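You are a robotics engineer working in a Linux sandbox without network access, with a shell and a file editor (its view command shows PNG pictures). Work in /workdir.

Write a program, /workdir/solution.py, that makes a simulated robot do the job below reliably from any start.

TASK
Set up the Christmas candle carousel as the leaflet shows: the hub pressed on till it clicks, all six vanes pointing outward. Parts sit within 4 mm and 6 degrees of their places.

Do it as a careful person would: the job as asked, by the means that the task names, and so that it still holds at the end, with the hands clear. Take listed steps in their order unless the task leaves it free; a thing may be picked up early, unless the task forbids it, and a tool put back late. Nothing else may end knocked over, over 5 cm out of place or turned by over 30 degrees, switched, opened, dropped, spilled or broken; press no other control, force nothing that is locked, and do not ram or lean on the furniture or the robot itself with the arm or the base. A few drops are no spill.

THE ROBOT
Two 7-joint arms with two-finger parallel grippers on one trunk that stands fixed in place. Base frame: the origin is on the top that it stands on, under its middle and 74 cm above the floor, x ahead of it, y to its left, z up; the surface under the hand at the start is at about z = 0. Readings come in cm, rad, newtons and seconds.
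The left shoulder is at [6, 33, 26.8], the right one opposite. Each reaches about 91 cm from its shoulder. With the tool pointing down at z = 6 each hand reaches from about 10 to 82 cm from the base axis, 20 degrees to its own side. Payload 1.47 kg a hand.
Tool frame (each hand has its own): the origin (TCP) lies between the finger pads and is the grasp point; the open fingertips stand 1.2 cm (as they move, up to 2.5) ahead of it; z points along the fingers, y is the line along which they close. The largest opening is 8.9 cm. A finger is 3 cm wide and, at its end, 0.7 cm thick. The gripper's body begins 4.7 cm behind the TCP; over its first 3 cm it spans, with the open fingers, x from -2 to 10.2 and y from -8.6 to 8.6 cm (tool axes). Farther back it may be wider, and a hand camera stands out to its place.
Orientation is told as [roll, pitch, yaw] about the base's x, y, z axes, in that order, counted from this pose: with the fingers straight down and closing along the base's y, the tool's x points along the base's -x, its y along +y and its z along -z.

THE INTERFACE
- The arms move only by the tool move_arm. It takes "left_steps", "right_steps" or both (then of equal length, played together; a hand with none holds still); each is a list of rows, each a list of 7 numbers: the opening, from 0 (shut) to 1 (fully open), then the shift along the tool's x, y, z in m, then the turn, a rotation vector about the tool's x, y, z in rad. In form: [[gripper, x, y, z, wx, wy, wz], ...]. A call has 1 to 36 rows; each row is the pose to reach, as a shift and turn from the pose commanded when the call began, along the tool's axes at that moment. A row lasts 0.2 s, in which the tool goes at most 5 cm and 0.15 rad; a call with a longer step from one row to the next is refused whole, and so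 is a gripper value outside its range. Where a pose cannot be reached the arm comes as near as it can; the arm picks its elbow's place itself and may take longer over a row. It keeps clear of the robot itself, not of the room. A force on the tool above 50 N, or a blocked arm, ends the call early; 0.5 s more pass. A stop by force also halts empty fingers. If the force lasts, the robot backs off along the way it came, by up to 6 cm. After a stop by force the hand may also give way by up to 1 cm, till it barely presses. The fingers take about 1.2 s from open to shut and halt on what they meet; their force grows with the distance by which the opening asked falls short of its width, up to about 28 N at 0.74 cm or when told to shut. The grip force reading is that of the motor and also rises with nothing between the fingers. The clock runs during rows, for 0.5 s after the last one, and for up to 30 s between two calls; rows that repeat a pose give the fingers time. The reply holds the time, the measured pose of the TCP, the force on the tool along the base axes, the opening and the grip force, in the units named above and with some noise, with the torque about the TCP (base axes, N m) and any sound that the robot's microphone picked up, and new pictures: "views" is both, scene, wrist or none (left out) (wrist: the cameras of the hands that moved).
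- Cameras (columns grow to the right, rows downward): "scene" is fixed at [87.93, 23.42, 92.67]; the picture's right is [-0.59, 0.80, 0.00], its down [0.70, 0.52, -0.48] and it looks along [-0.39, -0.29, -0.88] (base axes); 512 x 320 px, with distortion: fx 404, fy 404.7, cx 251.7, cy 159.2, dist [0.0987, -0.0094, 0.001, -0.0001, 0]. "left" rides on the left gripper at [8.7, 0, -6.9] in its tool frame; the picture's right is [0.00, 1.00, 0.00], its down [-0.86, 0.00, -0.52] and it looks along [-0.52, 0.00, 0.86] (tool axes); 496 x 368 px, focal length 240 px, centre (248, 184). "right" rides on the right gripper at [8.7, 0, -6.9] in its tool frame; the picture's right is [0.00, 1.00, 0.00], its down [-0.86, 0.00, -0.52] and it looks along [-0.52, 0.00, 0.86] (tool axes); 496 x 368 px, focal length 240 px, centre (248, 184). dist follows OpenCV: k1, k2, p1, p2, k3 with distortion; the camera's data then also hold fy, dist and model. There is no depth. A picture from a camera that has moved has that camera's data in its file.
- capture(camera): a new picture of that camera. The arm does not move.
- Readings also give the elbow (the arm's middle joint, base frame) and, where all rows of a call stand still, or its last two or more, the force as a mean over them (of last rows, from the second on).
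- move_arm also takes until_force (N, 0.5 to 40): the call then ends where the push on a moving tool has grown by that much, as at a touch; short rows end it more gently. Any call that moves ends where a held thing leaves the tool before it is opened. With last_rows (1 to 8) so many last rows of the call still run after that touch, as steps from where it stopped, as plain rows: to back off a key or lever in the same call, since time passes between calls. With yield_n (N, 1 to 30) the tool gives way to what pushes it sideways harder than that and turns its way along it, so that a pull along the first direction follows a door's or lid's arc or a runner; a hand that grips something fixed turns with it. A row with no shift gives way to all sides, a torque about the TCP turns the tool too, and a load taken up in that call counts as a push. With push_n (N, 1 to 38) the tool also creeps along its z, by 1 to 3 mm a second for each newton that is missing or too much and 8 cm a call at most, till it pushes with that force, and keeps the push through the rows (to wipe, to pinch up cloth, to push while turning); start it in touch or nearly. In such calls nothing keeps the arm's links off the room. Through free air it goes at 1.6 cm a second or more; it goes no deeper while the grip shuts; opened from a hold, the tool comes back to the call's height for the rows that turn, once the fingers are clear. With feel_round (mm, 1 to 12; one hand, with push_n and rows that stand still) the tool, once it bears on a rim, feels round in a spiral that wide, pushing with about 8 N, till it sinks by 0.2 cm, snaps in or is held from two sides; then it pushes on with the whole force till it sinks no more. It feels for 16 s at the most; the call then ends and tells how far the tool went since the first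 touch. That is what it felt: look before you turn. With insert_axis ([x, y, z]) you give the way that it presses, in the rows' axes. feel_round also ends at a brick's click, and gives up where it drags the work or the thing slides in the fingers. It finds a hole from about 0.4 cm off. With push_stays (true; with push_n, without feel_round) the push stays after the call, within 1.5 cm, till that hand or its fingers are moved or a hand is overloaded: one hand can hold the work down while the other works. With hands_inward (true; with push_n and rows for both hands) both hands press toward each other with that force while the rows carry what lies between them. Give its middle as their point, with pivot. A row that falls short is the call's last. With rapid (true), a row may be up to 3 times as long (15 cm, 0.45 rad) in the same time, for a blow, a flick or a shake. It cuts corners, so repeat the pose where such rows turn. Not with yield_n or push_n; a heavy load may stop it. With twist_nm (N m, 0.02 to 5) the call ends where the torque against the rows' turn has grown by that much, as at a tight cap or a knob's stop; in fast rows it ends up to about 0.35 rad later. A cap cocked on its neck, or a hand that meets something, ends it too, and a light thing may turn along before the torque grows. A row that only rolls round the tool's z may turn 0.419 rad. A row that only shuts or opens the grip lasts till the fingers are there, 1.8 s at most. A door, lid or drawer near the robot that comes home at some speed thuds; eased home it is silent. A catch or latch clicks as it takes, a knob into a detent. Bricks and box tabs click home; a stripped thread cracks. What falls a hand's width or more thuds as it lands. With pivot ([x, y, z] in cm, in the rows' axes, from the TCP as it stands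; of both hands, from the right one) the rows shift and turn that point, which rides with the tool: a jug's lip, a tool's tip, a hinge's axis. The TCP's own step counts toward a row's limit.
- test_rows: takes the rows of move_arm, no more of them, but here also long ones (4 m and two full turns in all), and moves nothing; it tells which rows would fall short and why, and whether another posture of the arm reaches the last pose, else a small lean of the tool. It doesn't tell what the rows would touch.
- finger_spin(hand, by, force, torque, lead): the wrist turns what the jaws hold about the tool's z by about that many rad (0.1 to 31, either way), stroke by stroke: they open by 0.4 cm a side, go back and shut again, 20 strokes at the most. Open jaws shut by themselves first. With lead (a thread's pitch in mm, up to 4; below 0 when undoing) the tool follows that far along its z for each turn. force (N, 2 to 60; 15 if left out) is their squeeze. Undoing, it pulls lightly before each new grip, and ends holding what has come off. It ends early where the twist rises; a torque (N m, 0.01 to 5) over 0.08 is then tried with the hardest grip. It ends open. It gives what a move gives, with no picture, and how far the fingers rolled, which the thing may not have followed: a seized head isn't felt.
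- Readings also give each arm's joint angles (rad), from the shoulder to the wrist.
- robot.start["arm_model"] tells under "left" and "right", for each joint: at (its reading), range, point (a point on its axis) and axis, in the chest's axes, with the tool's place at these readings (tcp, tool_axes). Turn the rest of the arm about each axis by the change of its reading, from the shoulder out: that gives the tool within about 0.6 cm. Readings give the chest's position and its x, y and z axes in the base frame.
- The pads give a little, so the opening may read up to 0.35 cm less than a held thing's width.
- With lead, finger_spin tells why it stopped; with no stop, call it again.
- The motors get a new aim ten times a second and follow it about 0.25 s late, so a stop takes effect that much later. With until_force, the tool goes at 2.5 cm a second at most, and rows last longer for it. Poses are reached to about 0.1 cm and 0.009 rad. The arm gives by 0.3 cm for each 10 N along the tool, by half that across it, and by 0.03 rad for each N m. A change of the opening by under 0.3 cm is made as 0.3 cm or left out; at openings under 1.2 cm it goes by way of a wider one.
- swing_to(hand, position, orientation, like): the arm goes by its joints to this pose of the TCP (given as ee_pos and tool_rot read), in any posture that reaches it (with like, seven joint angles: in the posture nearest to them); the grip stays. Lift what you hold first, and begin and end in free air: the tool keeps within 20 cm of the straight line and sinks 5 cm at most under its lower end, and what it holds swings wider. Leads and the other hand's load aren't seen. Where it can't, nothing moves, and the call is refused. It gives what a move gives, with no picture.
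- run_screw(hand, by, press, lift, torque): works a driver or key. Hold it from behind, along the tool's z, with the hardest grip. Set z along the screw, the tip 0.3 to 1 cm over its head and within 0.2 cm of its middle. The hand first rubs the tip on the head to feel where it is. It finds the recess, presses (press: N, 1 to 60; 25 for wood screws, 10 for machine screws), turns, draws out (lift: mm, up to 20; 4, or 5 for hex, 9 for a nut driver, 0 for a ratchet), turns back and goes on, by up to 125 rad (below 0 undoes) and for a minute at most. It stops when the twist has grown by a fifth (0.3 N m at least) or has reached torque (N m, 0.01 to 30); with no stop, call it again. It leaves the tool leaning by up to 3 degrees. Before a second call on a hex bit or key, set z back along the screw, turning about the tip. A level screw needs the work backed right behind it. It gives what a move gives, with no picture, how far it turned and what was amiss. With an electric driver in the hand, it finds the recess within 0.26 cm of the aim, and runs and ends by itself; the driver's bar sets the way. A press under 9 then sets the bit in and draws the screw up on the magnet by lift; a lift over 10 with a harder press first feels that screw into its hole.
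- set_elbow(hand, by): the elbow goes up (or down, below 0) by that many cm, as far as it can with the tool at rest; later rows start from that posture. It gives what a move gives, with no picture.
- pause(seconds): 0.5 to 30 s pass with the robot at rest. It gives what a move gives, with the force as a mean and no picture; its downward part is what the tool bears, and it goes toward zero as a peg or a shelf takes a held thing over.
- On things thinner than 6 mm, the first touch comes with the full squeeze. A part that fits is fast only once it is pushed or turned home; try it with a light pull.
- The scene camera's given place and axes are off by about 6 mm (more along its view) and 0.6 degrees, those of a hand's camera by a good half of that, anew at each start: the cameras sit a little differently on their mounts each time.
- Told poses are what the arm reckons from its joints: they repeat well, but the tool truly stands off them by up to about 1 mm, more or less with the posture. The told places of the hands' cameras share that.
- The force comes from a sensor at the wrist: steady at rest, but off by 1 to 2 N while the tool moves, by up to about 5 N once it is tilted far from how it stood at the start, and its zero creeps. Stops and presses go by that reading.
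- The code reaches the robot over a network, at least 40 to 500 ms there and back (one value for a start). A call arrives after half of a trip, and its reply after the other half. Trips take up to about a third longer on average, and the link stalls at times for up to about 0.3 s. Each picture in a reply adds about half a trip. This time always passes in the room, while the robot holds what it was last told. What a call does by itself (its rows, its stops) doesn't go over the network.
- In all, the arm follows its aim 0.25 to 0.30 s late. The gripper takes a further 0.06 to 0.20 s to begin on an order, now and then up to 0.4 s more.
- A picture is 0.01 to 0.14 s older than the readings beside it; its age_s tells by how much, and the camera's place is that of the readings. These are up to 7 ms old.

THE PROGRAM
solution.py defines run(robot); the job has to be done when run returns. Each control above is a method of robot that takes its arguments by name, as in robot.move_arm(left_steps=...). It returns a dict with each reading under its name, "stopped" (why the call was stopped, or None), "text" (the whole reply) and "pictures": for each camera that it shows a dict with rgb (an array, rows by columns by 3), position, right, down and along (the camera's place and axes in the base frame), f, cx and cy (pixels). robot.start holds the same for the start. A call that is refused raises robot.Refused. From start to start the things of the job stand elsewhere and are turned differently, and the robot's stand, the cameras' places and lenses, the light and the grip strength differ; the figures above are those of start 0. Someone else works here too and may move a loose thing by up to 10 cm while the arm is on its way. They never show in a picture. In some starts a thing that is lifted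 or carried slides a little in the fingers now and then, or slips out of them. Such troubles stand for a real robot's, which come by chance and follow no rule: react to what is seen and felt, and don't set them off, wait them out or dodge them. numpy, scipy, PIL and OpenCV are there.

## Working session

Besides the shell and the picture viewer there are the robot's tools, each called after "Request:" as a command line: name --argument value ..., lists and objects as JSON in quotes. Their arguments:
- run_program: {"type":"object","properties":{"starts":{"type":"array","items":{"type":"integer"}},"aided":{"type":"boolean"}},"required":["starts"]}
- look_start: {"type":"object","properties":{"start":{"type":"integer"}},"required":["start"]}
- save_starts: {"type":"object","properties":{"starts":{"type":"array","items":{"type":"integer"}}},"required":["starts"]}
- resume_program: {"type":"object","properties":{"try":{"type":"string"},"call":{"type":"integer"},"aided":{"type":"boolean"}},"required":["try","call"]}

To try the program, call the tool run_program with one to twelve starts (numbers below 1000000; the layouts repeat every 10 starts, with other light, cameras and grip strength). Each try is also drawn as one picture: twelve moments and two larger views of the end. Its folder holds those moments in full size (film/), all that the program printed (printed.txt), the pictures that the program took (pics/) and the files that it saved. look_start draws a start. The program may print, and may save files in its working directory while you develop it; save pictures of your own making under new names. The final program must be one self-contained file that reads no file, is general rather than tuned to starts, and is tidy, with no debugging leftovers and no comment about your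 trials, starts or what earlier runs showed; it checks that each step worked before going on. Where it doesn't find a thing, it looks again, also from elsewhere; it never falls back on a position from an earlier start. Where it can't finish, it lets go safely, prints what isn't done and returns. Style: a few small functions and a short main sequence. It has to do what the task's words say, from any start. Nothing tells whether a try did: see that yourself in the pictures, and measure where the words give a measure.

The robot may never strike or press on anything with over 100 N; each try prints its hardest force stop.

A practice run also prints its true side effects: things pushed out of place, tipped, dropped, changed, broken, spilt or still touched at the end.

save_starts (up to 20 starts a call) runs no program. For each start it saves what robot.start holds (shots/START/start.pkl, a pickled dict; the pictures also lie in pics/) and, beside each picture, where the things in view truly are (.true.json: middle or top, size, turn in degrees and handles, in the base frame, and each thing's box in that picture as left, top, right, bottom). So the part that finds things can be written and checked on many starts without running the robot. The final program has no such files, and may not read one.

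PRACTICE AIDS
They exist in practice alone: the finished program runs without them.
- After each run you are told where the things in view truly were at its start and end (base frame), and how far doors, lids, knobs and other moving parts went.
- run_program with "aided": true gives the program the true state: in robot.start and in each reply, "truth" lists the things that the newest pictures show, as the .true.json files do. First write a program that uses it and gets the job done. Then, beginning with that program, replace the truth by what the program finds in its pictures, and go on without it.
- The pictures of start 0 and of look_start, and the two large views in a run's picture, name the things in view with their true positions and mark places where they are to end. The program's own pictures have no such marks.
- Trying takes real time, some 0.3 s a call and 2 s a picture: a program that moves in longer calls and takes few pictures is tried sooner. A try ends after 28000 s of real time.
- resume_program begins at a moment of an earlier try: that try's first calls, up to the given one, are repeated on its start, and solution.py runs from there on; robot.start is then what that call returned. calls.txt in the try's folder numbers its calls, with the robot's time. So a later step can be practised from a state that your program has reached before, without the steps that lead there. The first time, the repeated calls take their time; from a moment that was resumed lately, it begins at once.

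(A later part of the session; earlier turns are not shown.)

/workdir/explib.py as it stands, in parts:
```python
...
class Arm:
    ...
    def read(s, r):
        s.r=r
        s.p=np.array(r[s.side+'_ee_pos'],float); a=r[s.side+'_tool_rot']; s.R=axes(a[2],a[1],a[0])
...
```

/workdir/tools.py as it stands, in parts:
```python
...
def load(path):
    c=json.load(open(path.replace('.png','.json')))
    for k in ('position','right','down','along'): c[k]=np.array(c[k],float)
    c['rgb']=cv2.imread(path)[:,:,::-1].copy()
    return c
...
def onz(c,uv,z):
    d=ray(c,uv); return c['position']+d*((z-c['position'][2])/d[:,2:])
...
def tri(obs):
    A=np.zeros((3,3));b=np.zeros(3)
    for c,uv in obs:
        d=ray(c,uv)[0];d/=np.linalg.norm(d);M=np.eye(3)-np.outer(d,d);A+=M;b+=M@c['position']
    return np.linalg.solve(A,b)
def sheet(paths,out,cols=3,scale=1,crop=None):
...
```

View /workdir/v/a.png

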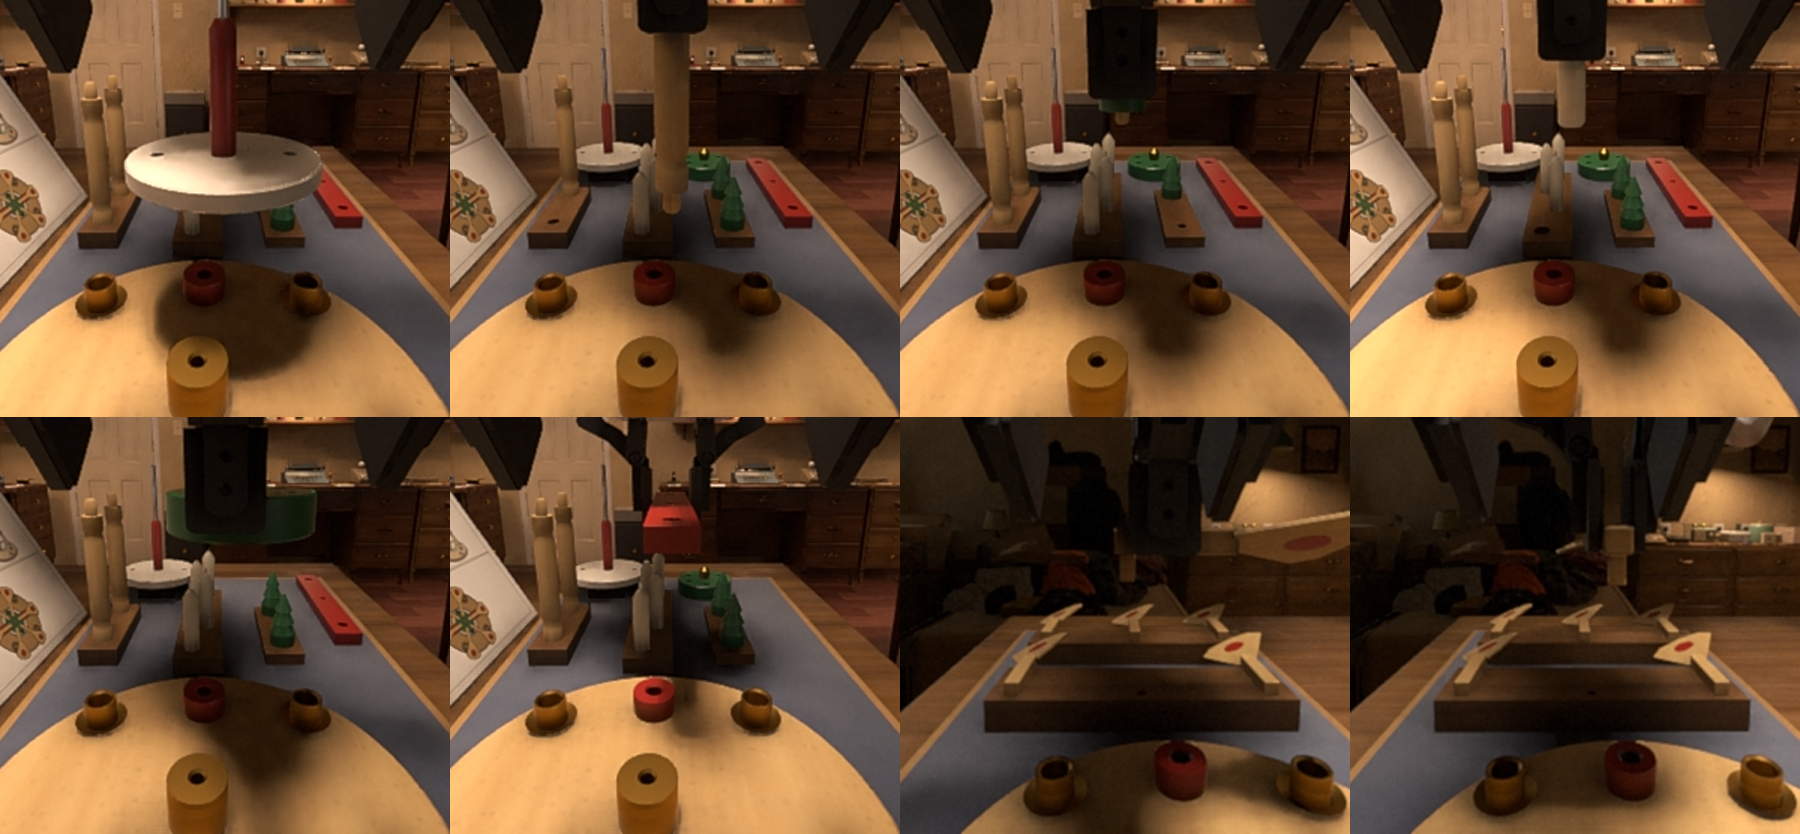

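```bash
cd /workdir; python3 -c "
from tools import *
f=lambda n,s='left':f'runs/005_start0/pics/{n}_{s}.png'
sheet([f('050'),f('075'),f('096'),f('116'),f('136'),f('156'),f('176','right'),f('170','right')],'v/a.png',4,1.4,(88,40,408,320))"
```

```text
(no output)
```

View /workdir/v/a.png

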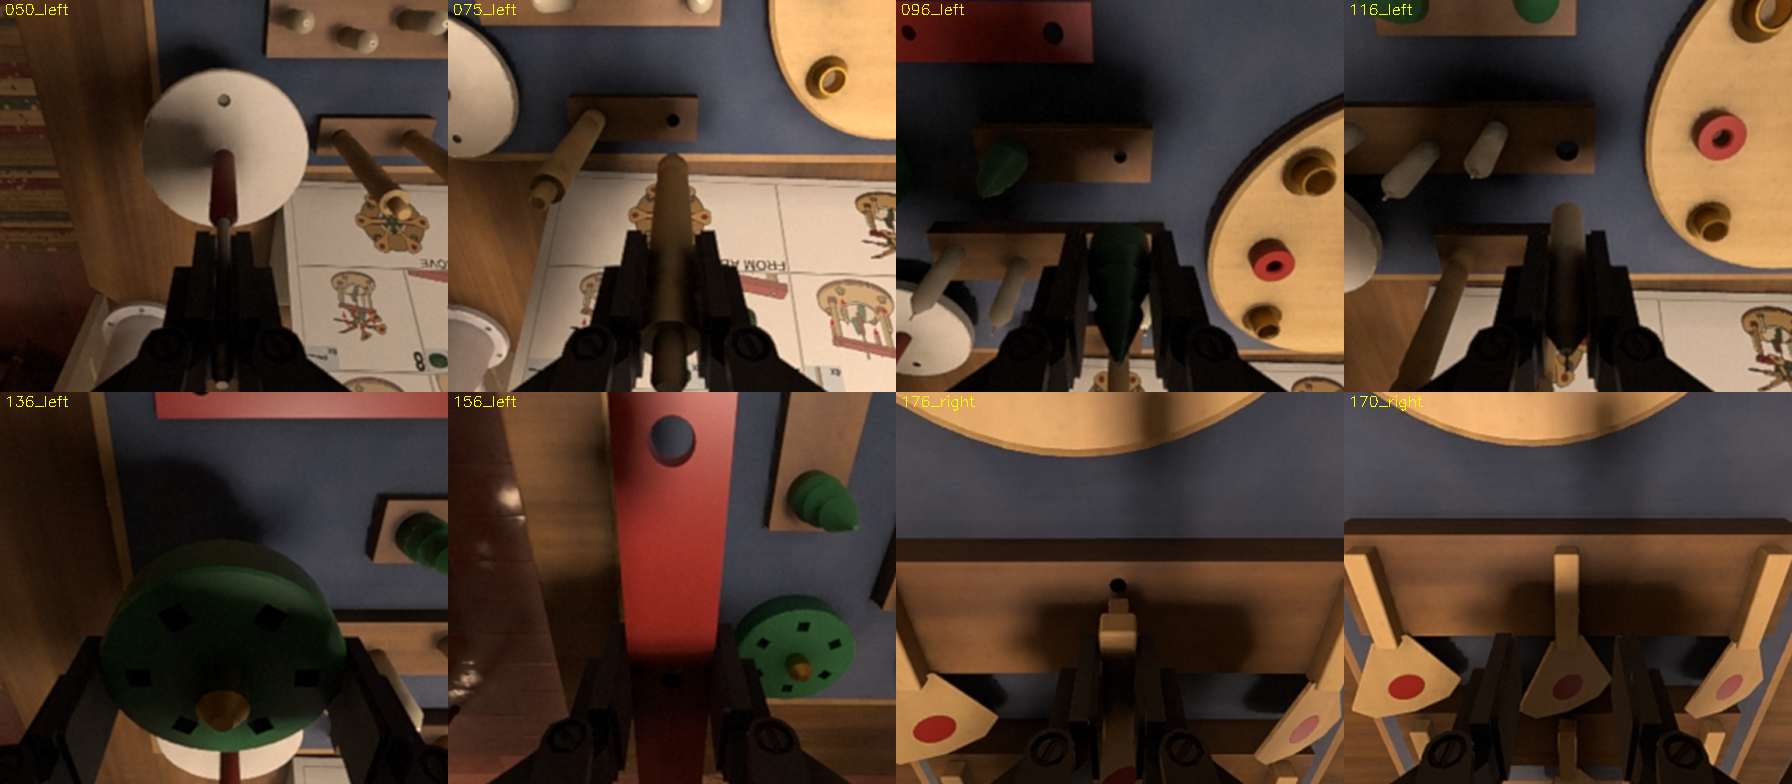

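```bash
cd /workdir; mkdir -p src; cat > src/a_geom.py <<'EOF'
"""Assembles the candle carousel in the leaflet's order.

Lengths are in cm. A pose is a 4 x 4 matrix. Parts are found by colour, measured by fitting
their outlines to the hand cameras' pictures, and seated by touch.
"""
import cv2
import numpy as np
from scipy.spatial import ConvexHull
from scipy.spatial.transform import Rotation

rad = np.radians
TURN = 2 * np.pi


# ---------------------------------------------------------------- poses

def pose(at=(0, 0, 0), turn=(0, 0, 0)):
    """Pose from a position and a rotation vector."""
    matrix = np.eye(4)
    matrix[:3, :3] = Rotation.from_rotvec(turn).as_matrix()
    matrix[:3, 3] = at
    return matrix


def upright(at, yaw=0.0):
    return pose(at, (0, 0, yaw))


def shift(x=0.0, y=0.0, z=0.0):
    return pose((x, y, z))


def tool_pose(at, yaw, pitch=0.0, roll=0.0):
    """Pose of a tool, from the angles that the robot reports."""
    return pose(at, Rotation.from_euler("xyz", [roll, pitch, yaw]).as_rotvec()) @ np.diag([-1.0, 1, -1, 1])


def inv(matrix):
    return np.linalg.inv(matrix)


def apply(matrix, points):
    return np.asarray(points, float) @ matrix[:3, :3].T + matrix[:3, 3]


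def turn_of(matrix):
    return Rotation.from_matrix(matrix[:3, :3]).as_rotvec()


def yaw_of(matrix):
    return np.arctan2(matrix[1, 0], matrix[0, 0])


def lean_of(matrix):
    return np.arccos(np.clip(matrix[2, 2], -1, 1))


def wrap(angle, period=TURN):
    return (angle + period / 2) % period - period / 2


def ring(radius, z, x=0.0, y=0.0, count=32):
    angle = np.arange(count) * TURN / count
    return np.column_stack([x + radius * np.cos(angle), y + radius * np.sin(angle), np.full(count, float(z))])


def lathe(*profile, x=0.0, y=0.0):
    """Corners of a round convex solid, from (radius, height) pairs."""
    return np.vstack([ring(radius, z, x, y, 48 if radius > 3 else 20) for radius, z in profile])


def oblong(xs, ys, z):
    return np.array([(xs[0], ys[0], z), (xs[1], ys[0], z), (xs[1], ys[1], z), (xs[0], ys[1], z)], float)


def block(xs, ys, zs):
    return np.vstack([oblong(xs, ys, z) for z in zs])


EOF
cat > src/c_fit.py <<'EOF'
# ---------------------------------------------------------------- measuring

class Solid:
    """A convex body that shows an outline and hides what lies behind it."""

    def __init__(self, corners):
        self.corners = corners
        self.planes = np.unique(ConvexHull(corners).equations.round(5), axis=0)

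    def hides(self, eye, points, margin=-0.04):
        height = self.planes[:, :3] @ eye + self.planes[:, 3] - margin
        slope = (points - eye) @ self.planes[:, :3].T
        crossing = -height / np.where(np.abs(slope) < 1e-9, 1e-9, slope)
        enter = np.where(slope < 0, crossing, 0).max(axis=1)
        leave = np.where(slope >= 0, crossing, 1).min(axis=1)
        return enter < np.minimum(leave, 1)


def finger_solids(gap):
    tip = 2.5 - 1.3 * (gap / 8.9) ** 3
    return [Solid(block((-1.6, 1.6), sorted((side * inner, side * outer)), zs))
            for side in (-1, 1)
            for inner, outer, zs in ((gap / 2, gap / 2 + 0.9, (-4, tip)), (gap / 2, gap / 2 + 2.6, (-6, tip - 3)))]


class View:
    """One picture. `mount` corrects the camera's told pose and is shared by all views of a hand."""

    def __init__(self, picture, mount, tool=None, gap=8.9):
        self.picture, self.mount, self.tool = picture, mount, tool
        self.fingers = [] if tool is None else finger_solids(gap)
        axes = np.column_stack([picture[name] for name in ("right", "down", "along")])
        self.told = pose(picture["position"], Rotation.from_matrix(axes).as_rotvec())
        self.rgb = cv2.GaussianBlur(np.asarray(picture["rgb"], np.float32), (0, 0), 0.7)
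        self.slopes = [cv2.Sobel(self.rgb, -1, dx, 1 - dx, scale=0.125) for dx in (1, 0)]

    def camera(self):
        return self.told @ pose(self.mount[:3], self.mount[3:])

    def project(self, points):
        local = apply(inv(self.camera()), points)
        flat = local[..., :2] / np.maximum(local[..., 2:], 0.5)
        lens = self.picture
        if "dist" in lens:
            square = np.minimum((flat ** 2).sum(axis=-1, keepdims=True), 2)
            flat = flat * (1 + lens["dist"][0] * square + lens["dist"][1] * square ** 2)
        return flat * (lens["f"], lens.get("fy", lens["f"])) + (lens["cx"] - 0.5, lens["cy"] - 0.5)

    def shows(self, points):
        """Which points lie inside the picture and are not behind the fingers."""
        pixels = self.project(points)
        seen = ((pixels > 4) & (pixels < np.array(self.rgb.shape[1::-1]) - 5)).all(axis=1)
        for finger in self.fingers:
            into = inv(self.tool)
            seen &= ~finger.hides(apply(into, self.camera()[:3, 3]), apply(into, points), 0.05)
        return seen

    def edge_strength(self, pixels, normals):
        """Colour step across the normals at these pixels, relative to the brightness there."""
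        dx, dy = (sample(image, pixels) for image in self.slopes)
        nx, ny = normals[..., :1], normals[..., 1:]
        across, along = np.linalg.norm(dx * nx + dy * ny, axis=-1), np.linalg.norm(dx * ny - dy * nx, axis=-1)
        return np.maximum(across - 0.5 * along, 0)


def sample(image, pixels):
    pixels = pixels.astype(np.float32)
    return cv2.remap(image, pixels[..., 0], pixels[..., 1], cv2.INTER_LINEAR, borderMode=cv2.BORDER_REPLICATE)


def outline(view, shape, where, others=()):
    """Visible points on the shape's edges (in its own frame) and their normals in the picture."""
    loops = [solid.corners[cv2.convexHull(view.project(apply(where, solid.corners)).astype(np.float32),
                                          returnPoints=False)[:, 0]] for solid in shape.solids] + shape.marks
    starts, ends = np.vstack(loops), np.vstack([np.roll(loop, -1, axis=0) for loop in loops])
    run = view.project(apply(where, ends)) - view.project(apply(where, starts))
    length = np.linalg.norm(run, axis=1) + 1e-6
    count = np.clip(np.round(length / 2.5), 1, 60).astype(int)
    edge = np.repeat(np.arange(len(count)), count)
    part = np.concatenate([(np.arange(n) + 0.5) / n for n in count])[:, None]
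    points = starts[edge] + part * (ends - starts)[edge]
    normals = (run[:, ::-1] * (1, -1) / length[:, None])[edge]
    seen = view.shows(apply(where, points)) & (length[edge] > 0.5)
    for other, other_at in [(shape, where), *others]:
        eye, local = apply(inv(other_at), view.camera()[:3, 3]), apply(inv(other_at) @ where, points)
        for solid in other.solids:
            seen &= ~solid.hides(eye, local, -0.04 if other is shape else 0.1)
    return points[seen], normals[seen]


def nearest_edges(view, pixels, normals, reach):
    """For each outline point the best edge along its normal: its offset in pixels and a weight."""
    steps = np.arange(-reach - 0.5, reach + 0.6, 0.5)
    strength = view.edge_strength(pixels[:, None] + steps[:, None] * normals[:, None], normals[:, None])
    middle = strength[:, 1:-1]
    peaks = (middle >= strength[:, :-2]) & (middle > strength[:, 2:])
    best = 1 + np.argmax(peaks * np.sqrt(middle) * np.exp(-(steps[1:-1] / reach) ** 2), axis=1)
    before, at, after = (strength[np.arange(len(best)), best + k] for k in (-1, 0, 1))
    offset = steps[best] + np.clip(0.25 * (before - after) / np.minimum(before - 2 * at + after, -1e-6), -0.5, 0.5)
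    noise = 1.0 + 0.02 * sample(view.rgb, pixels[:, None])[:, 0].mean(axis=1)
    return offset, peaks.any(axis=1) * at ** 2 / (at ** 2 + (2 * noise) ** 2)


def adjust(sights, values, spreads, reaches=(5, 4, 3, 2, 2, 1.5)):
    """Fits `values` so that outlines lie on edges; `spreads` says how far each is trusted to be off.

    sights(values) lists (view, shape, pose, others). Returns the values and the share of edges found.
    """
    values, spreads = np.array(values, float), np.array(spreads, float)
    first, free, share = values.copy(), np.flatnonzero(spreads), 0.0
    for reach in reaches:
        edges = [outline(*sight) for sight in sights(values)]

        def across(trial):
            return np.concatenate([(view.project(apply(where, points)) * normals).sum(axis=1)
                                   for (view, _, where, _), (points, normals) in zip(sights(trial), edges)])

        found = [nearest_edges(view, view.project(apply(where, points)), normals, reach)
                 for (view, _, where, _), (points, normals) in zip(sights(values), edges) if len(points)]
        if sum(len(offset) for offset, _ in found) < 12:
            return first, 0.0
        offset, weight = (np.concatenate(column) for column in zip(*found))
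        slope = np.column_stack([(across(values + 1e-3 * spreads * (np.arange(len(values)) == i)) - across(values))
                                 / 1e-3 for i in free])
        moved, step, miss = (values - first)[free] / spreads[free], np.zeros(len(free)), offset
        for _ in range(4):
            trust = 0.3 * weight / (1 + (miss / (0.3 * reach)) ** 2)
            step = np.linalg.solve(slope.T * trust @ slope + np.eye(len(free)), slope.T * trust @ offset - moved)
            miss = offset - slope @ step
        values[free] += step * spreads[free]
        share = np.mean(weight * (np.abs(miss) < 0.9))
    sights(values)
    return values, share


EOF
cat > dev.py <<'EOF'
import sys,glob,os,json,pickle
from tools import load,sheet,tri,onz
ns={}
for f in sorted(glob.glob('/workdir/src/*.py')): exec(compile(open(f).read(),f,'exec'),globals())
CAMREL=np.eye(4); CAMREL[:3,:3]=np.column_stack([(0,1,0),(-.8558,0,-.5173),(-.5173,0,.8558)]); CAMREL[:3,3]=(8.68,0,-6.97)
class Sh:
    def __init__(s,solids,marks=()): s.solids=[Solid(c) for c in solids]; s.marks=list(marks)
def mkview(path,mount,gap=8.9):
    c=load(path); v=View(c,mount,None); v.path=path
    if 'scene' not in path:
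        v.tool=v.told@inv(CAMREL); v.fingers=finger_solids(gap)
    return v
def draw(view,items,scale=3,pad=12,size=None,gain=1.0):
    im=np.clip((view.picture['rgb'][:,:,::-1]/255.)**(1/gain)*255,0,255).astype(np.uint8)
    im=cv2.resize(im,None,fx=scale,fy=scale,interpolation=cv2.INTER_CUBIC); allp=[]
    for it in items:
        p,n=outline(view,*it); uv=(view.project(apply(it[1],p))+.5)*scale-.5; allp.append(uv)
        for u in uv: cv2.circle(im,(int(round(u[0])),int(round(u[1]))),1 if scale>3 else 0,(255,255,0),-1)
    uv=np.vstack(allp)
    if len(uv)==0: return im[:50,:50]
    a=np.maximum(uv.min(0)-pad*scale,0).astype(int);b=(uv.max(0)+pad*scale).astype(int)
    im=im[a[1]:b[1],a[0]:b[0]]
    if size:
        k=min(size[0]/im.shape[1],size[1]/im.shape[0]); im=cv2.resize(im,None,fx=k,fy=k,interpolation=cv2.INTER_AREA if k<1 else cv2.INTER_CUBIC)
    return im
EOF
python3 -c "
from tools import *
a=load('runs/004_start0/pics/029_right.png');b=load('runs/004_start0/pics/032_right.png')
f=lambda x,y:(x/1.2,y/1.2)
for n,u,v in (('bear',(283,207),(878,256)),('sockL',(174,204),(769,243)),('sockR',(394,204),(988,241)),('cupL',(184,102),(740,193)),('cupR',(383,101),(1003,191))):
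    print(n,tri([(a,f(*u)),(b,f(v[0]-595,v[1]))]).round(2))
print(onz(a,[f(130,195),f(440,195),f(283,32),f(283,343)],3.0))
"
```

```text
bear [ 46.75 -13.57   5.3 ]
sockL [46.83 -6.12  4.4 ]
sockR [ 46.84 -21.09   4.25]
cupL [53.37 -7.24  4.34]
cupR [ 53.45 -19.9    4.27]
[[ 47.30888855  -2.37810001   3.        ]
 [ 47.34891214 -24.75444239   3.        ]
 [ 58.03314408 -13.51217335   3.        ]
 [ 35.59727957 -13.35079193   3.        ]]
```

```bash
cd /workdir; cat > m1.py <<'EOF'
from dev import *
np.set_printoptions(precision=3,suppress=True,linewidth=160)
mR,mL=np.zeros(6),np.zeros(6)
f=lambda n,s:f'runs/005_start0/pics/{n}_{s}.png'
VR=[mkview(f(n,'right'),mR) for n in ('006','009','011','014','016','019','038')]+[mkview(f'runs/004_start0/pics/{n}_right.png',mR) for n in ('029','032')]
VL=[mkview(f(n,'left'),mL) for n in ('024','027','029','032','034')]
def cyl(r,z0,z1): return Sh([lathe((r,z0),(r,z1))],[ring(r,z1)])
def disc(r,z): return Sh([lathe((r,z-.01),(r,z))])
def S(x,y,r,z0,z1,r0,a,b): # affine map of nominal cylinder (r0,a,b)
    k=(z1-z0)/(b-a); M=np.diag([r/r0,r/r0,k,1.]); M[:3,3]=(x,y,z0-a*k); return M
names='bx by yaw R ztop rs ds zs rb zb rc dc zc rf zf rsh rbh rch'.split()
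g=np.array([46.8,-13.5,0,11.3,2.9,1.3,7.5,4.3,1.3,5.3,1.0,6.4,4.3,1.6,3.0,.65,.45,.8])
sp=np.array([1,1,.02,.5,.3,.2,.3,.3,.2,.3,.2,.3,.3,.2,.3,.2,.2,.2])
C=cyl(1,0,1);Cb=Sh([lathe((11,0),(11,1))],[]);Dk=disc(1,0)
def items(v):
    G=dict(zip(names,v[12:])); B=upright((G['bx'],G['by'],0),G['yaw']); it=[]
    it.append((Cb,B@S(0,0,G['R'],G['ztop']-1.6,G['ztop']-.1,11,0,1)))
    it.append((C,B@S(0,0,G['rb'],G['ztop'],G['zb'],1,0,1))); it.append((Dk,B@S(0,0,G['rbh'],G['zb']+.02,G['zb']+1.02,1,0,1)))
    for s in(-1,1):
        it.append((C,B@S(0,s*G['ds'],G['rs'],G['ztop'],G['zs'],1,0,1)));it.append((Dk,B@S(0,s*G['ds'],G['rsh'],G['zs']+.02,G['zs']+1.02,1,0,1)))
        for t in(-1,1):
            it.append((C,B@S(t*G['dc'],s*G['dc'],G['rc'],G['zf'],G['zc'],1,0,1)));it.append((Dk,B@S(t*G['dc'],s*G['dc'],G['rf'],G['zf'],G['zf']+1,1,0,1)))
    return it
def sights(v):
    mR[:]=v[:6];mL[:]=v[6:12];it=items(v)
    return [(V,s,w,[o for o in it if o[1] is not w and o[0] is C and np.linalg.norm(o[1][:2,3]-w[:2,3])<.1 and s is Dk and w[2,3]<3.5]) for V in VR+VL for s,w in it]
ms=[.4]*3+[.008]*3
v=np.r_[np.zeros(12),g]
v,sh=adjust(sights,v,np.r_[ms,ms,sp*(np.arange(len(sp))<3)],(8,6,5));print(v[:15],sh)
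v,sh=adjust(sights,v,np.r_[ms,ms,sp],(5,4,3,3,2,2,1.5,1.5));print(v[:12],dict(zip(names,v[12:].round(3).tolist())),sh)
pickle.dump(v,open('v/m1.pkl','wb'))
sheet([draw(V,[s[1:] for s in sights(v) if s[0] is V],size=(600,500)) for V in (VR[0],VR[8],VL[3])],'v/a.png',3)
EOF
time python3 m1.py
```

```text
[  0.066  -0.086   0.16   -0.001  -0.002   0.002   0.046   0.159   0.311  -0.001  -0.001  -0.     46.769 -13.557  -0.001] 0.5362593556302707
[ 0.046 -0.058 -0.233 -0.001 -0.001  0.001  0.071  0.425 -0.093  0.008 -0.002 -0.   ] {'bx': 46.788, 'by': -13.542, 'yaw': -0.002, 'R': 11.511, 'ztop': 2.836, 'rs': 1.365, 'ds': 7.515, 'zs': 4.479, 'rb': 1.368, 'zb': 5.301, 'rc': 0.839, 'dc': 6.51, 'zc': 4.668, 'rf': 1.585, 'zf': 3.332, 'rsh': 0.539, 'rbh': 0.387, 'rch': 0.8} 0.7386456896737522
real	0m8.417s
user	0m9.146s
sys	0m0.231s
```

View /workdir/v/a.png

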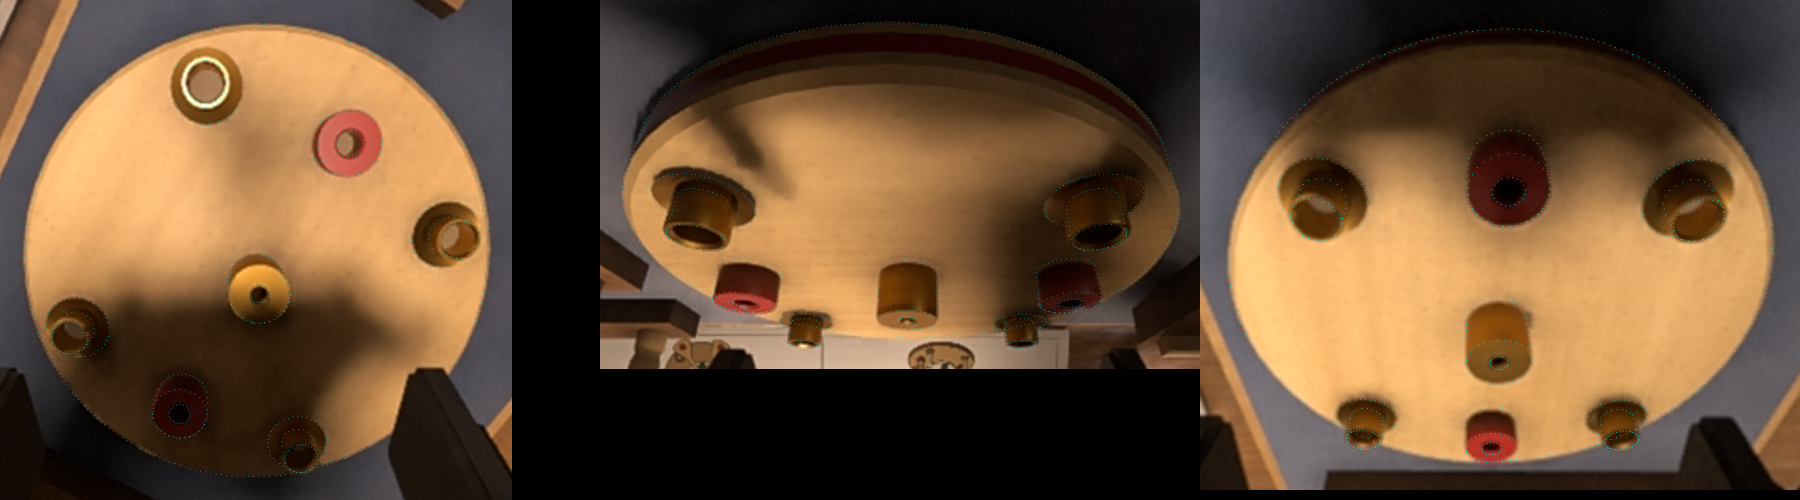

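```bash
cd /workdir; cat >> dev.py <<'EOF'
def rect(view,origin,ux,uy,xr,yr,ppc=40,gain=1.6,lab=(0,0)):
    xs=np.arange(xr[0],xr[1],1/ppc);ys=np.arange(yr[1],yr[0],-1/ppc)
    P=np.array(origin)+xs[None,:,None]*np.array(ux)+ys[:,None,None]*np.array(uy)
    uv=view.project(P).astype(np.float32)
    im=cv2.remap(np.ascontiguousarray(view.picture['rgb'][:,:,::-1]),uv[...,0],uv[...,1],cv2.INTER_CUBIC)
    im=np.clip((im/255.)**(1/gain)*255,0,255).astype(np.uint8)
    for y in range(int(np.ceil(yr[0])),int(yr[1])+1):
        r=int((yr[1]-y)*ppc); cv2.putText(im,str(y),(0,r+4),0,.4,(0,255,255))
        for x in range(int(np.ceil(xr[0])),int(xr[1])+1): cv2.circle(im,(int((x-xr[0])*ppc),r),1,(255,255,0) if x else (0,255,0),-1)
    return im
def side(view,xy,z0,xr,yr,**k):
    d=np.r_[np.array(xy)-view.camera()[:2,3],0];d/=np.linalg.norm(d)
    return rect(view,(*xy,z0),np.cross(d,(0,0,1)),(0,0,1),xr,yr,**k)
def row(ims,out):
    h=max(i.shape[0] for i in ims); cv2.imwrite(out,np.hstack([np.pad(i,((0,h-i.shape[0]),(0,4),(0,0))) for i in ims]))
np.set_printoptions(precision=3,suppress=True,linewidth=160)
EOF
cat > m2.py <<'EOF'
from dev import *
v=pickle.load(open('v/m1.pkl','rb'));mR,mL=v[:6],v[6:12]
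f=lambda n,s,r='005':mkview(f'runs/{r}_start0/pics/{n}_{s}.png',mR if s=='right' else mL)
ims=[side(f('054','right'),(48,-8),10,(-6,6),(-1,15)),side(f('084','left','004'),(39.4,21.6),1.3,(-6,6),(-1,8),gain=2),side(f('077','right'),(48,-8),10,(-1.7,1.7),(-1,15)),side(f('038','right'),(36.8,4.5),1.4,(-1.7,1.7),(-1,15)),
np.vstack([side(f('071','left','004'),(53.8,4.5),1.4,(-2,2),(-.5,6.5)),side(f('098','right'),(48,-8),15,(-2,2),(-1,3),gain=2.2)]),
np.vstack([side(f('076','left','004'),(46.5,7.5),1.0,(-1.7,1.7),(-.5,8)),side(f('119','right'),(48,-8),15,(-1.7,1.7),(-1,4),gain=2.2)])]
ims[1]=np.vstack([ims[1],side(f('066','left','004'),(52,22),1.0,(-6,6),(-1,6))])
row(ims,'v/a.png')
ims=[np.vstack([rect(f('180','left'),(48,-20,18-6.12),(1,0,0),(0,0,1),(-4,9),(1,7),gain=2.5),rect(f('037','right','004'),(48.3,-35.1,4.7),(0,-1,0),(1,0,0),(-6.5,6.5),(-4,4))]),
np.vstack([rect(f('183','left'),(48,-17.6,18-6.12),(-1,0,0),(0,0,1),(-4,4),(1,7),gain=2.5),rect(f('063','left','004'),(52,22,2.9),(0,-1,0),(1,0,0),(-4,4),(-4,4))]),
np.vstack([rect(f('068','left','004'),(60.8,15.5,2.4),(0,-1,0),(1,0,0),(-10,5),(-2,2)),rect(f('041','left'),(39.3,21.7,4.9),(0,-1,0),(1,0,0),(-7.5,7.5),(-5.5,5.5))])]
row(ims,'v/b.png')
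EOF
python3 m2.py
```

```text
(no output)
```

View /workdir/v/a.png

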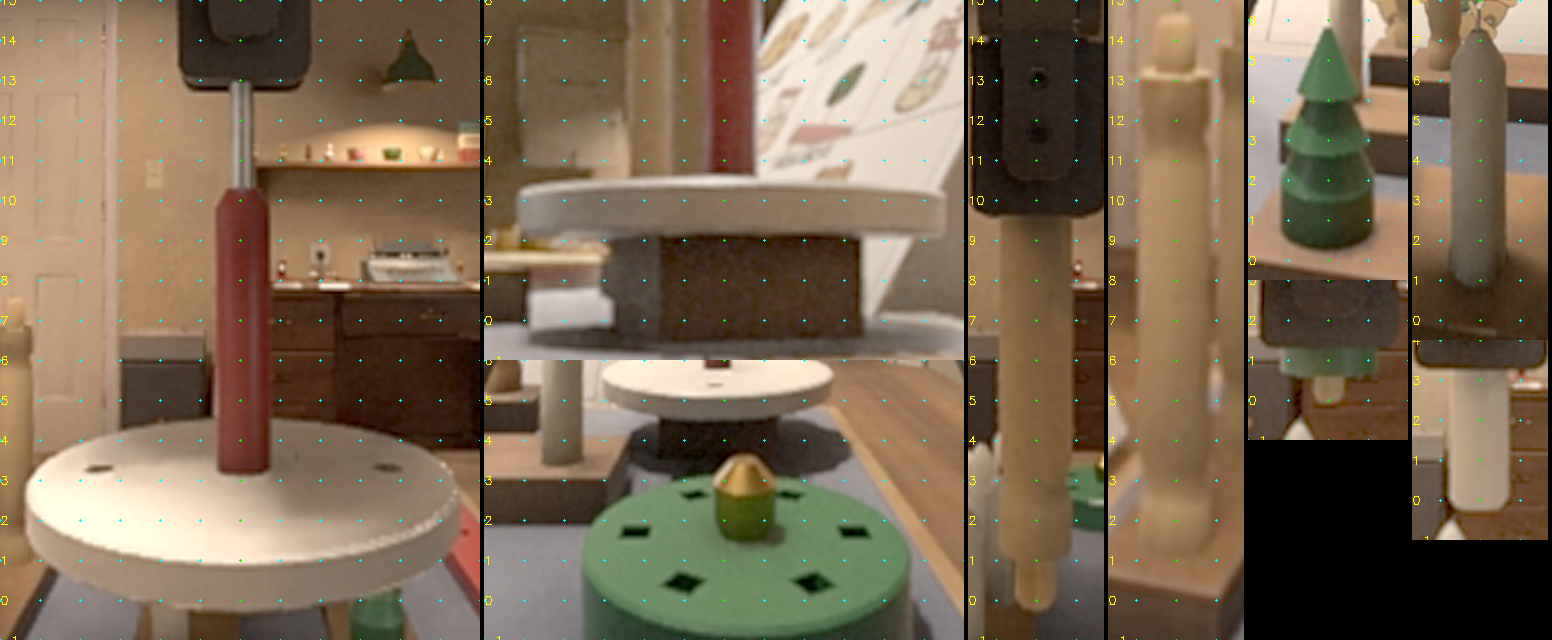

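View /workdir/v/b.png

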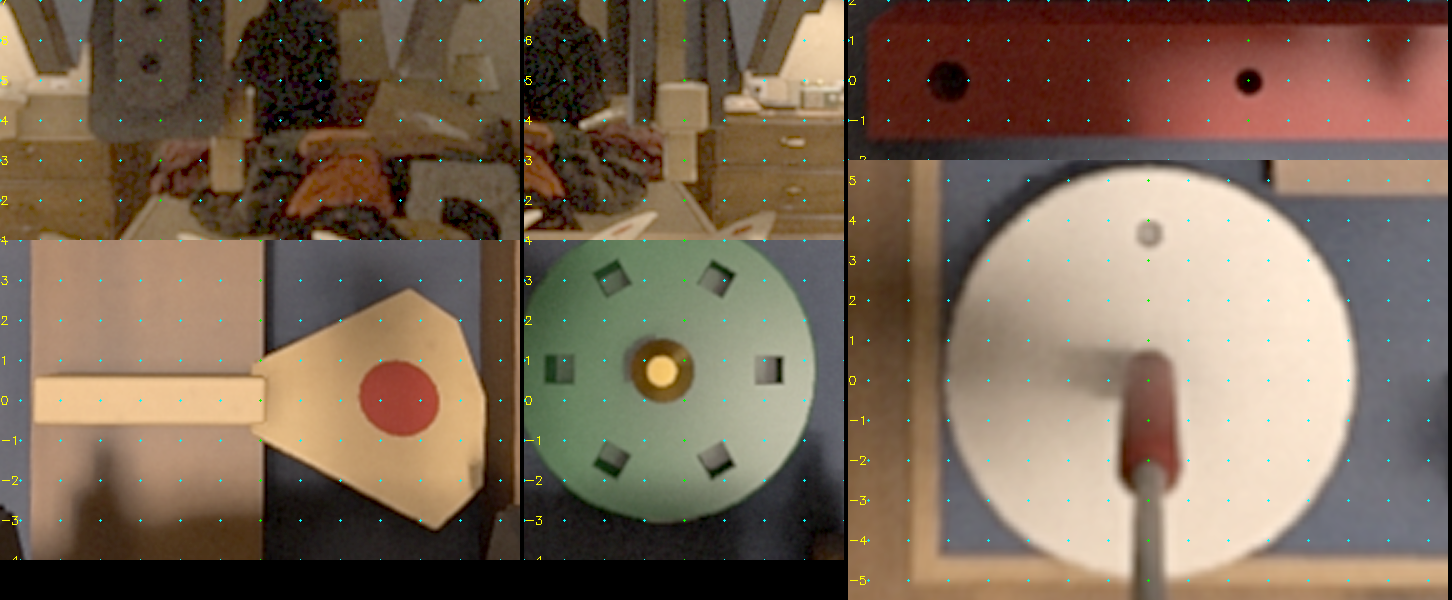

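```bash
cd /workdir; cat > m3.py <<'EOF'
from dev import *
v=pickle.load(open('v/m1.pkl','rb'));mR,mL=v[:6].copy(),v[6:12].copy()
f=lambda n,s,r='005',g=8.9:mkview(f'runs/{r}_start0/pics/{n}_{s}.png',mR if s=='right' else mL,g)
def geo(name,make,views,g,sp):
    """numeric geometry fit: outline recomputed, point-to-curve by per-piece affine"""
    names=list(g);v0=np.array([g[n] for n in names]);s=np.array([sp.get(n,sp['*']) for n in names])
    base=make(g); shapes=[Sh([c]) if np.linalg.matrix_rank(c-c.mean(0),1e-6)==3 else Sh([],[c]) for c in base]
    def aff(a,b):
        if np.linalg.matrix_rank(a-a.mean(0),1e-6)<3:
            nrm=lambda c:np.cross(c[1]-c[0],c[2]-c[0])/np.linalg.norm(np.cross(c[1]-c[0],c[2]-c[0]))
            a,b=np.vstack([a,a+nrm(a)]),np.vstack([b,b+nrm(b)])
        M=np.eye(4);M[:3]=np.linalg.lstsq(np.c_[a,np.ones(len(a))],b,rcond=None)[0].T;return M
    def sights(v):
        it=[(S,aff(a,b)) for S,a,b in zip(shapes,base,make(dict(zip(names,v))))]
        return [(V,S,w,[o for o in it if o[0] is not S and S.solids]) for V in views for S,w in it]
    v,sh=adjust(sights,v0,s,(5,4,3,3,2,2,1.5,1.5)); print(name,dict(zip(names,v.round(3).tolist())),round(sh,2))
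    return [draw(V,[x[1:] for x in sights(v) if x[0] is V],size=(300,250),gain=1.4,scale=4) for V in views[:3]]
out=[]
def tt(g): return [lathe((g['r'],g['z0']),(g['r'],g['z1']),x=g['x'],y=g['y']),ring(g['r'],g['z1'],g['x'],g['y']),lathe((g['rs'],g['z1']),(g['rs'],g['zs']),x=g['x'],y=g['y'])]+[ring(g['rh'],g['z1'],g['x']+s*g['d'],g['y']+s*g['e']) for s in(-1,1)]
out+=geo('tt',tt,[f('041','left',g=4.5),f('045','left',g=4.5),f('084','left','004'),f('066','left','004'),f('038','right')],dict(x=39.3,y=21.7,r=5.2,z0=3.6,z1=4.6,rs=.65,zs=11.3,rh=.33,d=3.5,e=0),{'*':.2})
def hub(g):
    c=(g['x'],g['y']);return [lathe((g['r'],g['z0']),(g['r'],g['z1']),x=c[0],y=c[1]),ring(g['r'],g['z1'],*c),lathe((g['rk'],g['z1']),(g['rk'],g['zk']),(g['rk']*.45,g['zk']+.6),x=c[0],y=c[1])]+[apply(upright((*c,0),g['a']+k*TURN/6),oblong((g['d']-g['h'],g['d']+g['h']),(-g['h'],g['h']),g['z1'])) for k in range(6)]
out+=geo('hub',hub,[f('063','left','004'),f('066','left','004'),f('068','left','004'),f('071','left','004'),f('128','left'),f('087','left',g=4.5)],dict(x=52.75,y=22.55,r=3.8,z0=1.0,z1=2.9,rk=.7,zk=4.1,a=TURN/4,d=2.6,h=.35),{'*':.2,'a':.03})
def vane(g):
    W=upright((g['x'],g['y'],0),-TURN/4+g['a']);B=W@pose((0,0,g['zb']),(g['t'],0,0))
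    o=np.array([(g['b0'],g['w0']),(g['b1'],g['w1']),(g['b2'],g['w2']),(g['b3'],g['w3'])]);o=np.vstack([o,o[::-1]*(1,-1)])
    return [apply(W,block((g['h0'],g['h1']),(-g['w'],g['w']),(g['z0'],g['z1']))),apply(W,oblong((g['h0'],g['h1']),(-g['w'],g['w']),g['z1'])),apply(B,ring(g['rd'],.15,g['d'],0)),apply(B,np.c_[o,np.full(8,.15)])]
out+=geo('vane',vane,[f('037','right','004'),f('052','right','004'),f('170','right',g=3.5),f('042','right','004'),f('029','right','004')],dict(x=48.3,y=-35.1,a=0,zb=4.1,t=-.52,h0=-5.7,h1=.05,w=.6,z0=3.6,z1=4.7,rd=1.05,d=3.45,b0=-.2,w0=.9,b1=4,w1=3.4,b2=5.2,w2=2.2,b3=5.7,w3=.2),{'*':.2,'y':0,'a':.01,'t':.1})
def beam(g): 
    W=upright((g['x'],g['y'],0),TURN/4+g['a']);return [apply(W,c) for c in [block((-g['l'],g['l']),(-g['w'],g['w']),(g['z0'],g['z1'])),oblong((-g['l'],g['l']),(-g['w'],g['w']),g['z1']),ring(g['r0'],g['z1']),ring(g['r'],g['z1'],g['d']),ring(g['r'],g['z1'],-g['d'])]]
out+=geo('beam',beam,[f('068','left','004'),f('066','left','004'),f('148','left',g=5.3),f('063','left','004'),f('071','left','004'),f('087','left',g=4.5)],dict(x=60.8,y=15.5,a=0,l=9.5,w=1.4,z0=1,z1=2.4,r0=.35,r=.52,d=7.5),{'*':.2,'a':.01})
sheet(out,'v/a.png',6)
EOF
time python3 m3.py
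```

```text
tt {'x': 39.348, 'y': 21.668, 'r': 5.19, 'z0': 3.546, 'z1': 4.448, 'rs': 0.654, 'zs': 11.249, 'rh': 0.36, 'd': 3.558, 'e': -0.006} 0.74
hub {'x': 52.767, 'y': 22.489, 'r': 3.727, 'z0': 1.056, 'z1': 3.016, 'rk': 0.734, 'zk': 4.173, 'a': 1.568, 'd': 2.598, 'h': 0.365} 0.75
vane {'x': 48.238, 'y': -35.1, 'a': -0.002, 'zb': 4.171, 't': -0.411, 'h0': -5.644, 'h1': 0.085, 'w': 0.575, 'z0': 3.695, 'z1': 4.792, 'rd': 1.033, 'd': 3.555, 'b0': -0.21, 'w0': 0.874, 'b1': 4.087, 'w1': 3.302, 'b2': 5.315, 'w2': 2.137, 'b3': 5.826, 'w3': 0.194} 0.77
beam {'x': 60.772, 'y': 15.465, 'a': -0.002, 'l': 9.515, 'w': 1.424, 'z0': 1.074, 'z1': 2.428, 'r0': 0.343, 'r': 0.514, 'd': 7.506} 0.9
real	0m2.685s
user	0m2.828s
sys	0m0.064s
```

View /workdir/v/a.png

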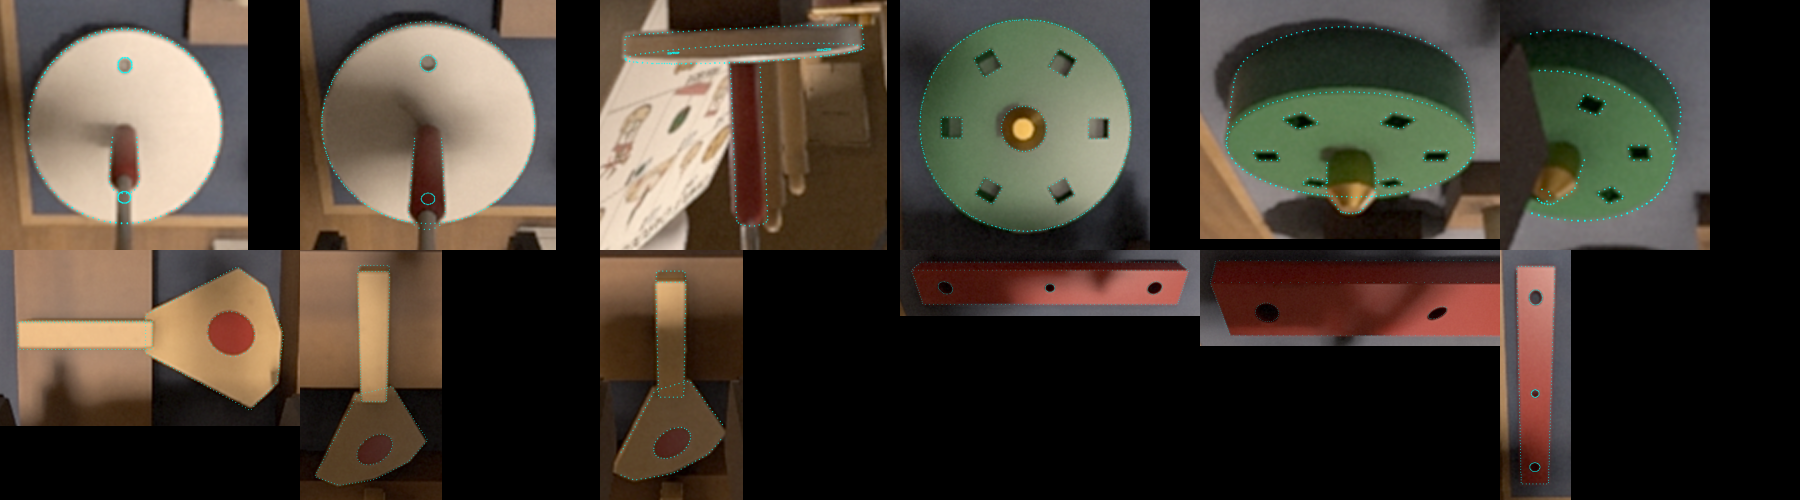

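Request:
save_starts --starts '[10,11,12,13,14,15,16,17,18,19,20,21,22,23,24,25,26,27,28,29]'

```text
shots/10: start.pkl, pics/000_scene.true.json, pics/000_right.true.json, pics/000_left.true.json
shots/11: start.pkl, pics/000_scene.true.json, pics/000_right.true.json, pics/000_left.true.json
shots/12: start.pkl, pics/000_scene.true.json, pics/000_right.true.json, pics/000_left.true.json
shots/13: start.pkl, pics/000_scene.true.json, pics/000_right.true.json, pics/000_left.true.json
shots/14: start.pkl, pics/000_scene.true.json, pics/000_right.true.json, pics/000_left.true.json
shots/15: start.pkl, pics/000_scene.true.json, pics/000_right.true.json, pics/000_left.true.json
shots/16: start.pkl, pics/000_scene.true.json, pics/000_right.true.json, pics/000_left.true.json
shots/17: start.pkl, pics/000_scene.true.json, pics/000_right.true.json, pics/000_left.true.json
shots/18: start.pkl, pics/000_scene.true.json, pics/000_right.true.json, pics/000_left.true.json
shots/19: start.pkl, pics/000_scene.true.json, pics/000_right.true.json, pics/000_left.true.json
shots/20: start.pkl, pics/000_scene.true.json, pics/000_right.true.json, pics/000_left.true.json
shots/21: start.pkl, pics/000_scene.true.json, pics/000_right.true.json, pics/000_left.true.json
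shots/22: start.pkl, pics/000_scene.true.json, pics/000_right.true.json, pics/000_left.true.json
shots/23: start.pkl, pics/000_scene.true.json, pics/000_right.true.json, pics/000_left.true.json
shots/24: start.pkl, pics/000_scene.true.json, pics/000_right.true.json, pics/000_left.true.json
shots/25: start.pkl, pics/000_scene.true.json, pics/000_right.true.json, pics/000_left.true.json
shots/26: start.pkl, pics/000_scene.true.json, pics/000_right.true.json, pics/000_left.true.json
shots/27: start.pkl, pics/000_scene.true.json, pics/000_right.true.json, pics/000_left.true.json
shots/28: start.pkl, pics/000_scene.true.json, pics/000_right.true.json, pics/000_left.true.json
shots/29: start.pkl, pics/000_scene.true.json, pics/000_right.true.json, pics/000_left.true.json
```

```bash
cd /workdir; cat > m4.py <<'EOF'
from dev import *
import matplotlib; matplotlib.use('Agg'); import matplotlib.pyplot as plt
P={'base':[(46.8+a,-13.5+b,2.8) for a,b in((4,0),(-4,0),(-8,0),(8,0),(3,3),(-3,-3))],'mat':[(60,-8,1),(60,-22,1),(34,-3,1),(34,-25,1),(57,0,1)],
'red':[(60.8,y,2.4) for y in(10,12,19,21)]+[(47.7,-6,4.4),(47.7,-21,4.4)],'dot':[(x,-38.65,4.3) for x in(38.3,48.3,58.3)],'hub':[(52.8+a,22.5+b,3) for a,b in((-1.7,0),(0,1.7),(0,-1.7))],'tree':[(53.8,y,3.6) for y in(4.5,11.5)],
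'white':[(39.3+a,21.7+b,4.45) for a,b in((-2,3),(-2,-3),(0,-3.5))],'candle':[(45.3,3,5.5),(46.5,7.5,5.5),(45.3,12,5.5)],'pillar':[(36.8,y,z) for y in(4.5,11) for z in(7,11)],'vane':[(x,-36.6,4.3) for x in(38.3,48.3,58.3)],'stand':[(43,-32,3.6),(53,-32,3.6),(53.8,8,2.2),(36.8,7.7,2.6)],'table':[(66,-5,0),(50,32,0)]}
col=dict(base='orange',mat='b',red='r',dot='m',hub='g',tree='lime',white='gray',candle='c',pillar='y',vane='gold',stand='brown',table='k')
fig,ax=plt.subplots(1,2,figsize=(17,8))
for i in range(30):
    T=json.load(open(f'shots/{i}/pics/000_scene.true.json'))['things'];dx=[t for t in T if 'beam' in t['name']][0]['centre'][0]-60.8
    for s in('left','right'):
        V=mkview(f'shots/{i}/pics/000_{s}.png',np.zeros(6)); C={}
        for n,p in P.items():
            p=np.array(p)+(dx,0,0);p=p[V.shows(p)]
            if len(p): c=sample(V.rgb,V.project(p)[:,None])[:,0]+3; C[n]=np.c_[np.log(c[:,0]/c[:,1]),np.log(c[:,1]/c[:,2])]
        if 'dist' in V.picture or abs(V.picture['f']-239.5)>.1: print(i,s,V.picture['f'],V.picture.get('dist'))
        for n,c in C.items():
            ax[0].scatter(*c.T,c=col[n],s=5,label=n if (i,s)==(0,'left') else None)
            if 'base' in C: ax[1].scatter(*(c-np.median(C['base'],0)).T,c=col[n],s=5)
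    print(round(dx,1),end=' ')
ax[0].legend();[a.grid() for a in ax];plt.tight_layout();plt.savefig('v/a.png',dpi=80)
sheet([f'shots/{i}/pics/000_left.png' for i in range(10,30)],'v/b.png',5,.7,(0,0,496,270))
EOF
python3 m4.py
```

```text
Traceback (most recent call last):
  File "/workdir/m4.py", line 2, in <module>
    import matplotlib; matplotlib.use('Agg'); import matplotlib.pyplot as plt
    ^^^^^^^^^^^^^^^^^
ModuleNotFoundError: No module named 'matplotlib'
```

```bash
cd /workdir; python3 - <<'EOF'
s=open('m4.py').read()
s=s.replace("import matplotlib; matplotlib.use('Agg'); import matplotlib.pyplot as plt\n","").replace("fig,ax=plt.subplots(1,2,figsize=(17,8))","A={};Bq={}")
s=s.replace("ax[0].scatter(*c.T,c=col[n],s=5,label=n if (i,s)==(0,'left') else None)","A.setdefault(n,[]).append(c)").replace("ax[1].scatter(*(c-np.median(C['base'],0)).T,c=col[n],s=5)","Bq.setdefault(n,[]).append(c-np.median(C['base'],0))")
s=s.replace("ax[0].legend();[a.grid() for a in ax];plt.tight_layout();plt.savefig('v/a.png',dpi=80)","print()\nfor n in A: print('%7s'%n,*[np.percentile(np.vstack(X[n])[:,k],[4,50,96]).round(2) for X in (A,Bq) for k in (0,1)])")
open('m4.py','w').write(s)
EOF
python3 m4.py
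```

```text
0.0 5.0 0.0 0.0 0.0 0.0 0.0 0.0 0.0 5.0 0.0 5.0 0.0 0.0 0.0 0.0 0.0 0.0 0.0 5.0 0.0 5.0 0.0 0.0 0.0 0.0 0.0 0.0 0.0 5.0 
   base [0.21 0.27 0.34] [0.42 0.48 0.53] [-0.03  0.    0.03] [-0.03  0.    0.03]
    mat [-0.06  0.02  0.11] [-0.14 -0.08 -0.02] [-0.31 -0.26 -0.19] [-0.61 -0.55 -0.51]
    red [0.69 1.31 1.47] [0.25 0.36 0.5 ] [0.42 1.05 1.15] [-0.23 -0.12  0.02]
    hub [-0.67 -0.55 -0.21] [0.55 0.64 1.06] [-0.91 -0.83 -0.58] [0.09 0.16 0.58]
   tree [-0.54 -0.46 -0.35] [0.56 0.63 0.71] [-0.79 -0.73 -0.65] [0.1  0.15 0.23]
  white [0.12 0.2  0.31] [0.16 0.25 0.37] [-0.14 -0.07 -0.01] [-0.31 -0.22 -0.13]
 candle [0.15 0.22 0.32] [0.25 0.31 0.42] [-0.1  -0.07  0.06] [-0.22 -0.18 -0.04]
 pillar [0.27 0.37 0.47] [0.39 0.58 0.71] [-0.    0.09  0.18] [-0.08  0.1   0.22]
  stand [0.29 0.4  0.51] [0.28 0.48 0.66] [0.02 0.13 0.2 ] [-0.2   0.    0.17]
  table [0.37 0.46 0.55] [0.51 0.65 0.79] [0.11 0.18 0.25] [0.08 0.17 0.31]
    dot [0.33 1.01 1.31] [0.22 0.5  0.7 ] [0.07 0.73 1.05] [-0.25  0.01  0.21]
   vane [0.26 0.32 0.4 ] [0.42 0.54 0.61] [0.   0.04 0.11] [-0.05  0.06  0.14]
```

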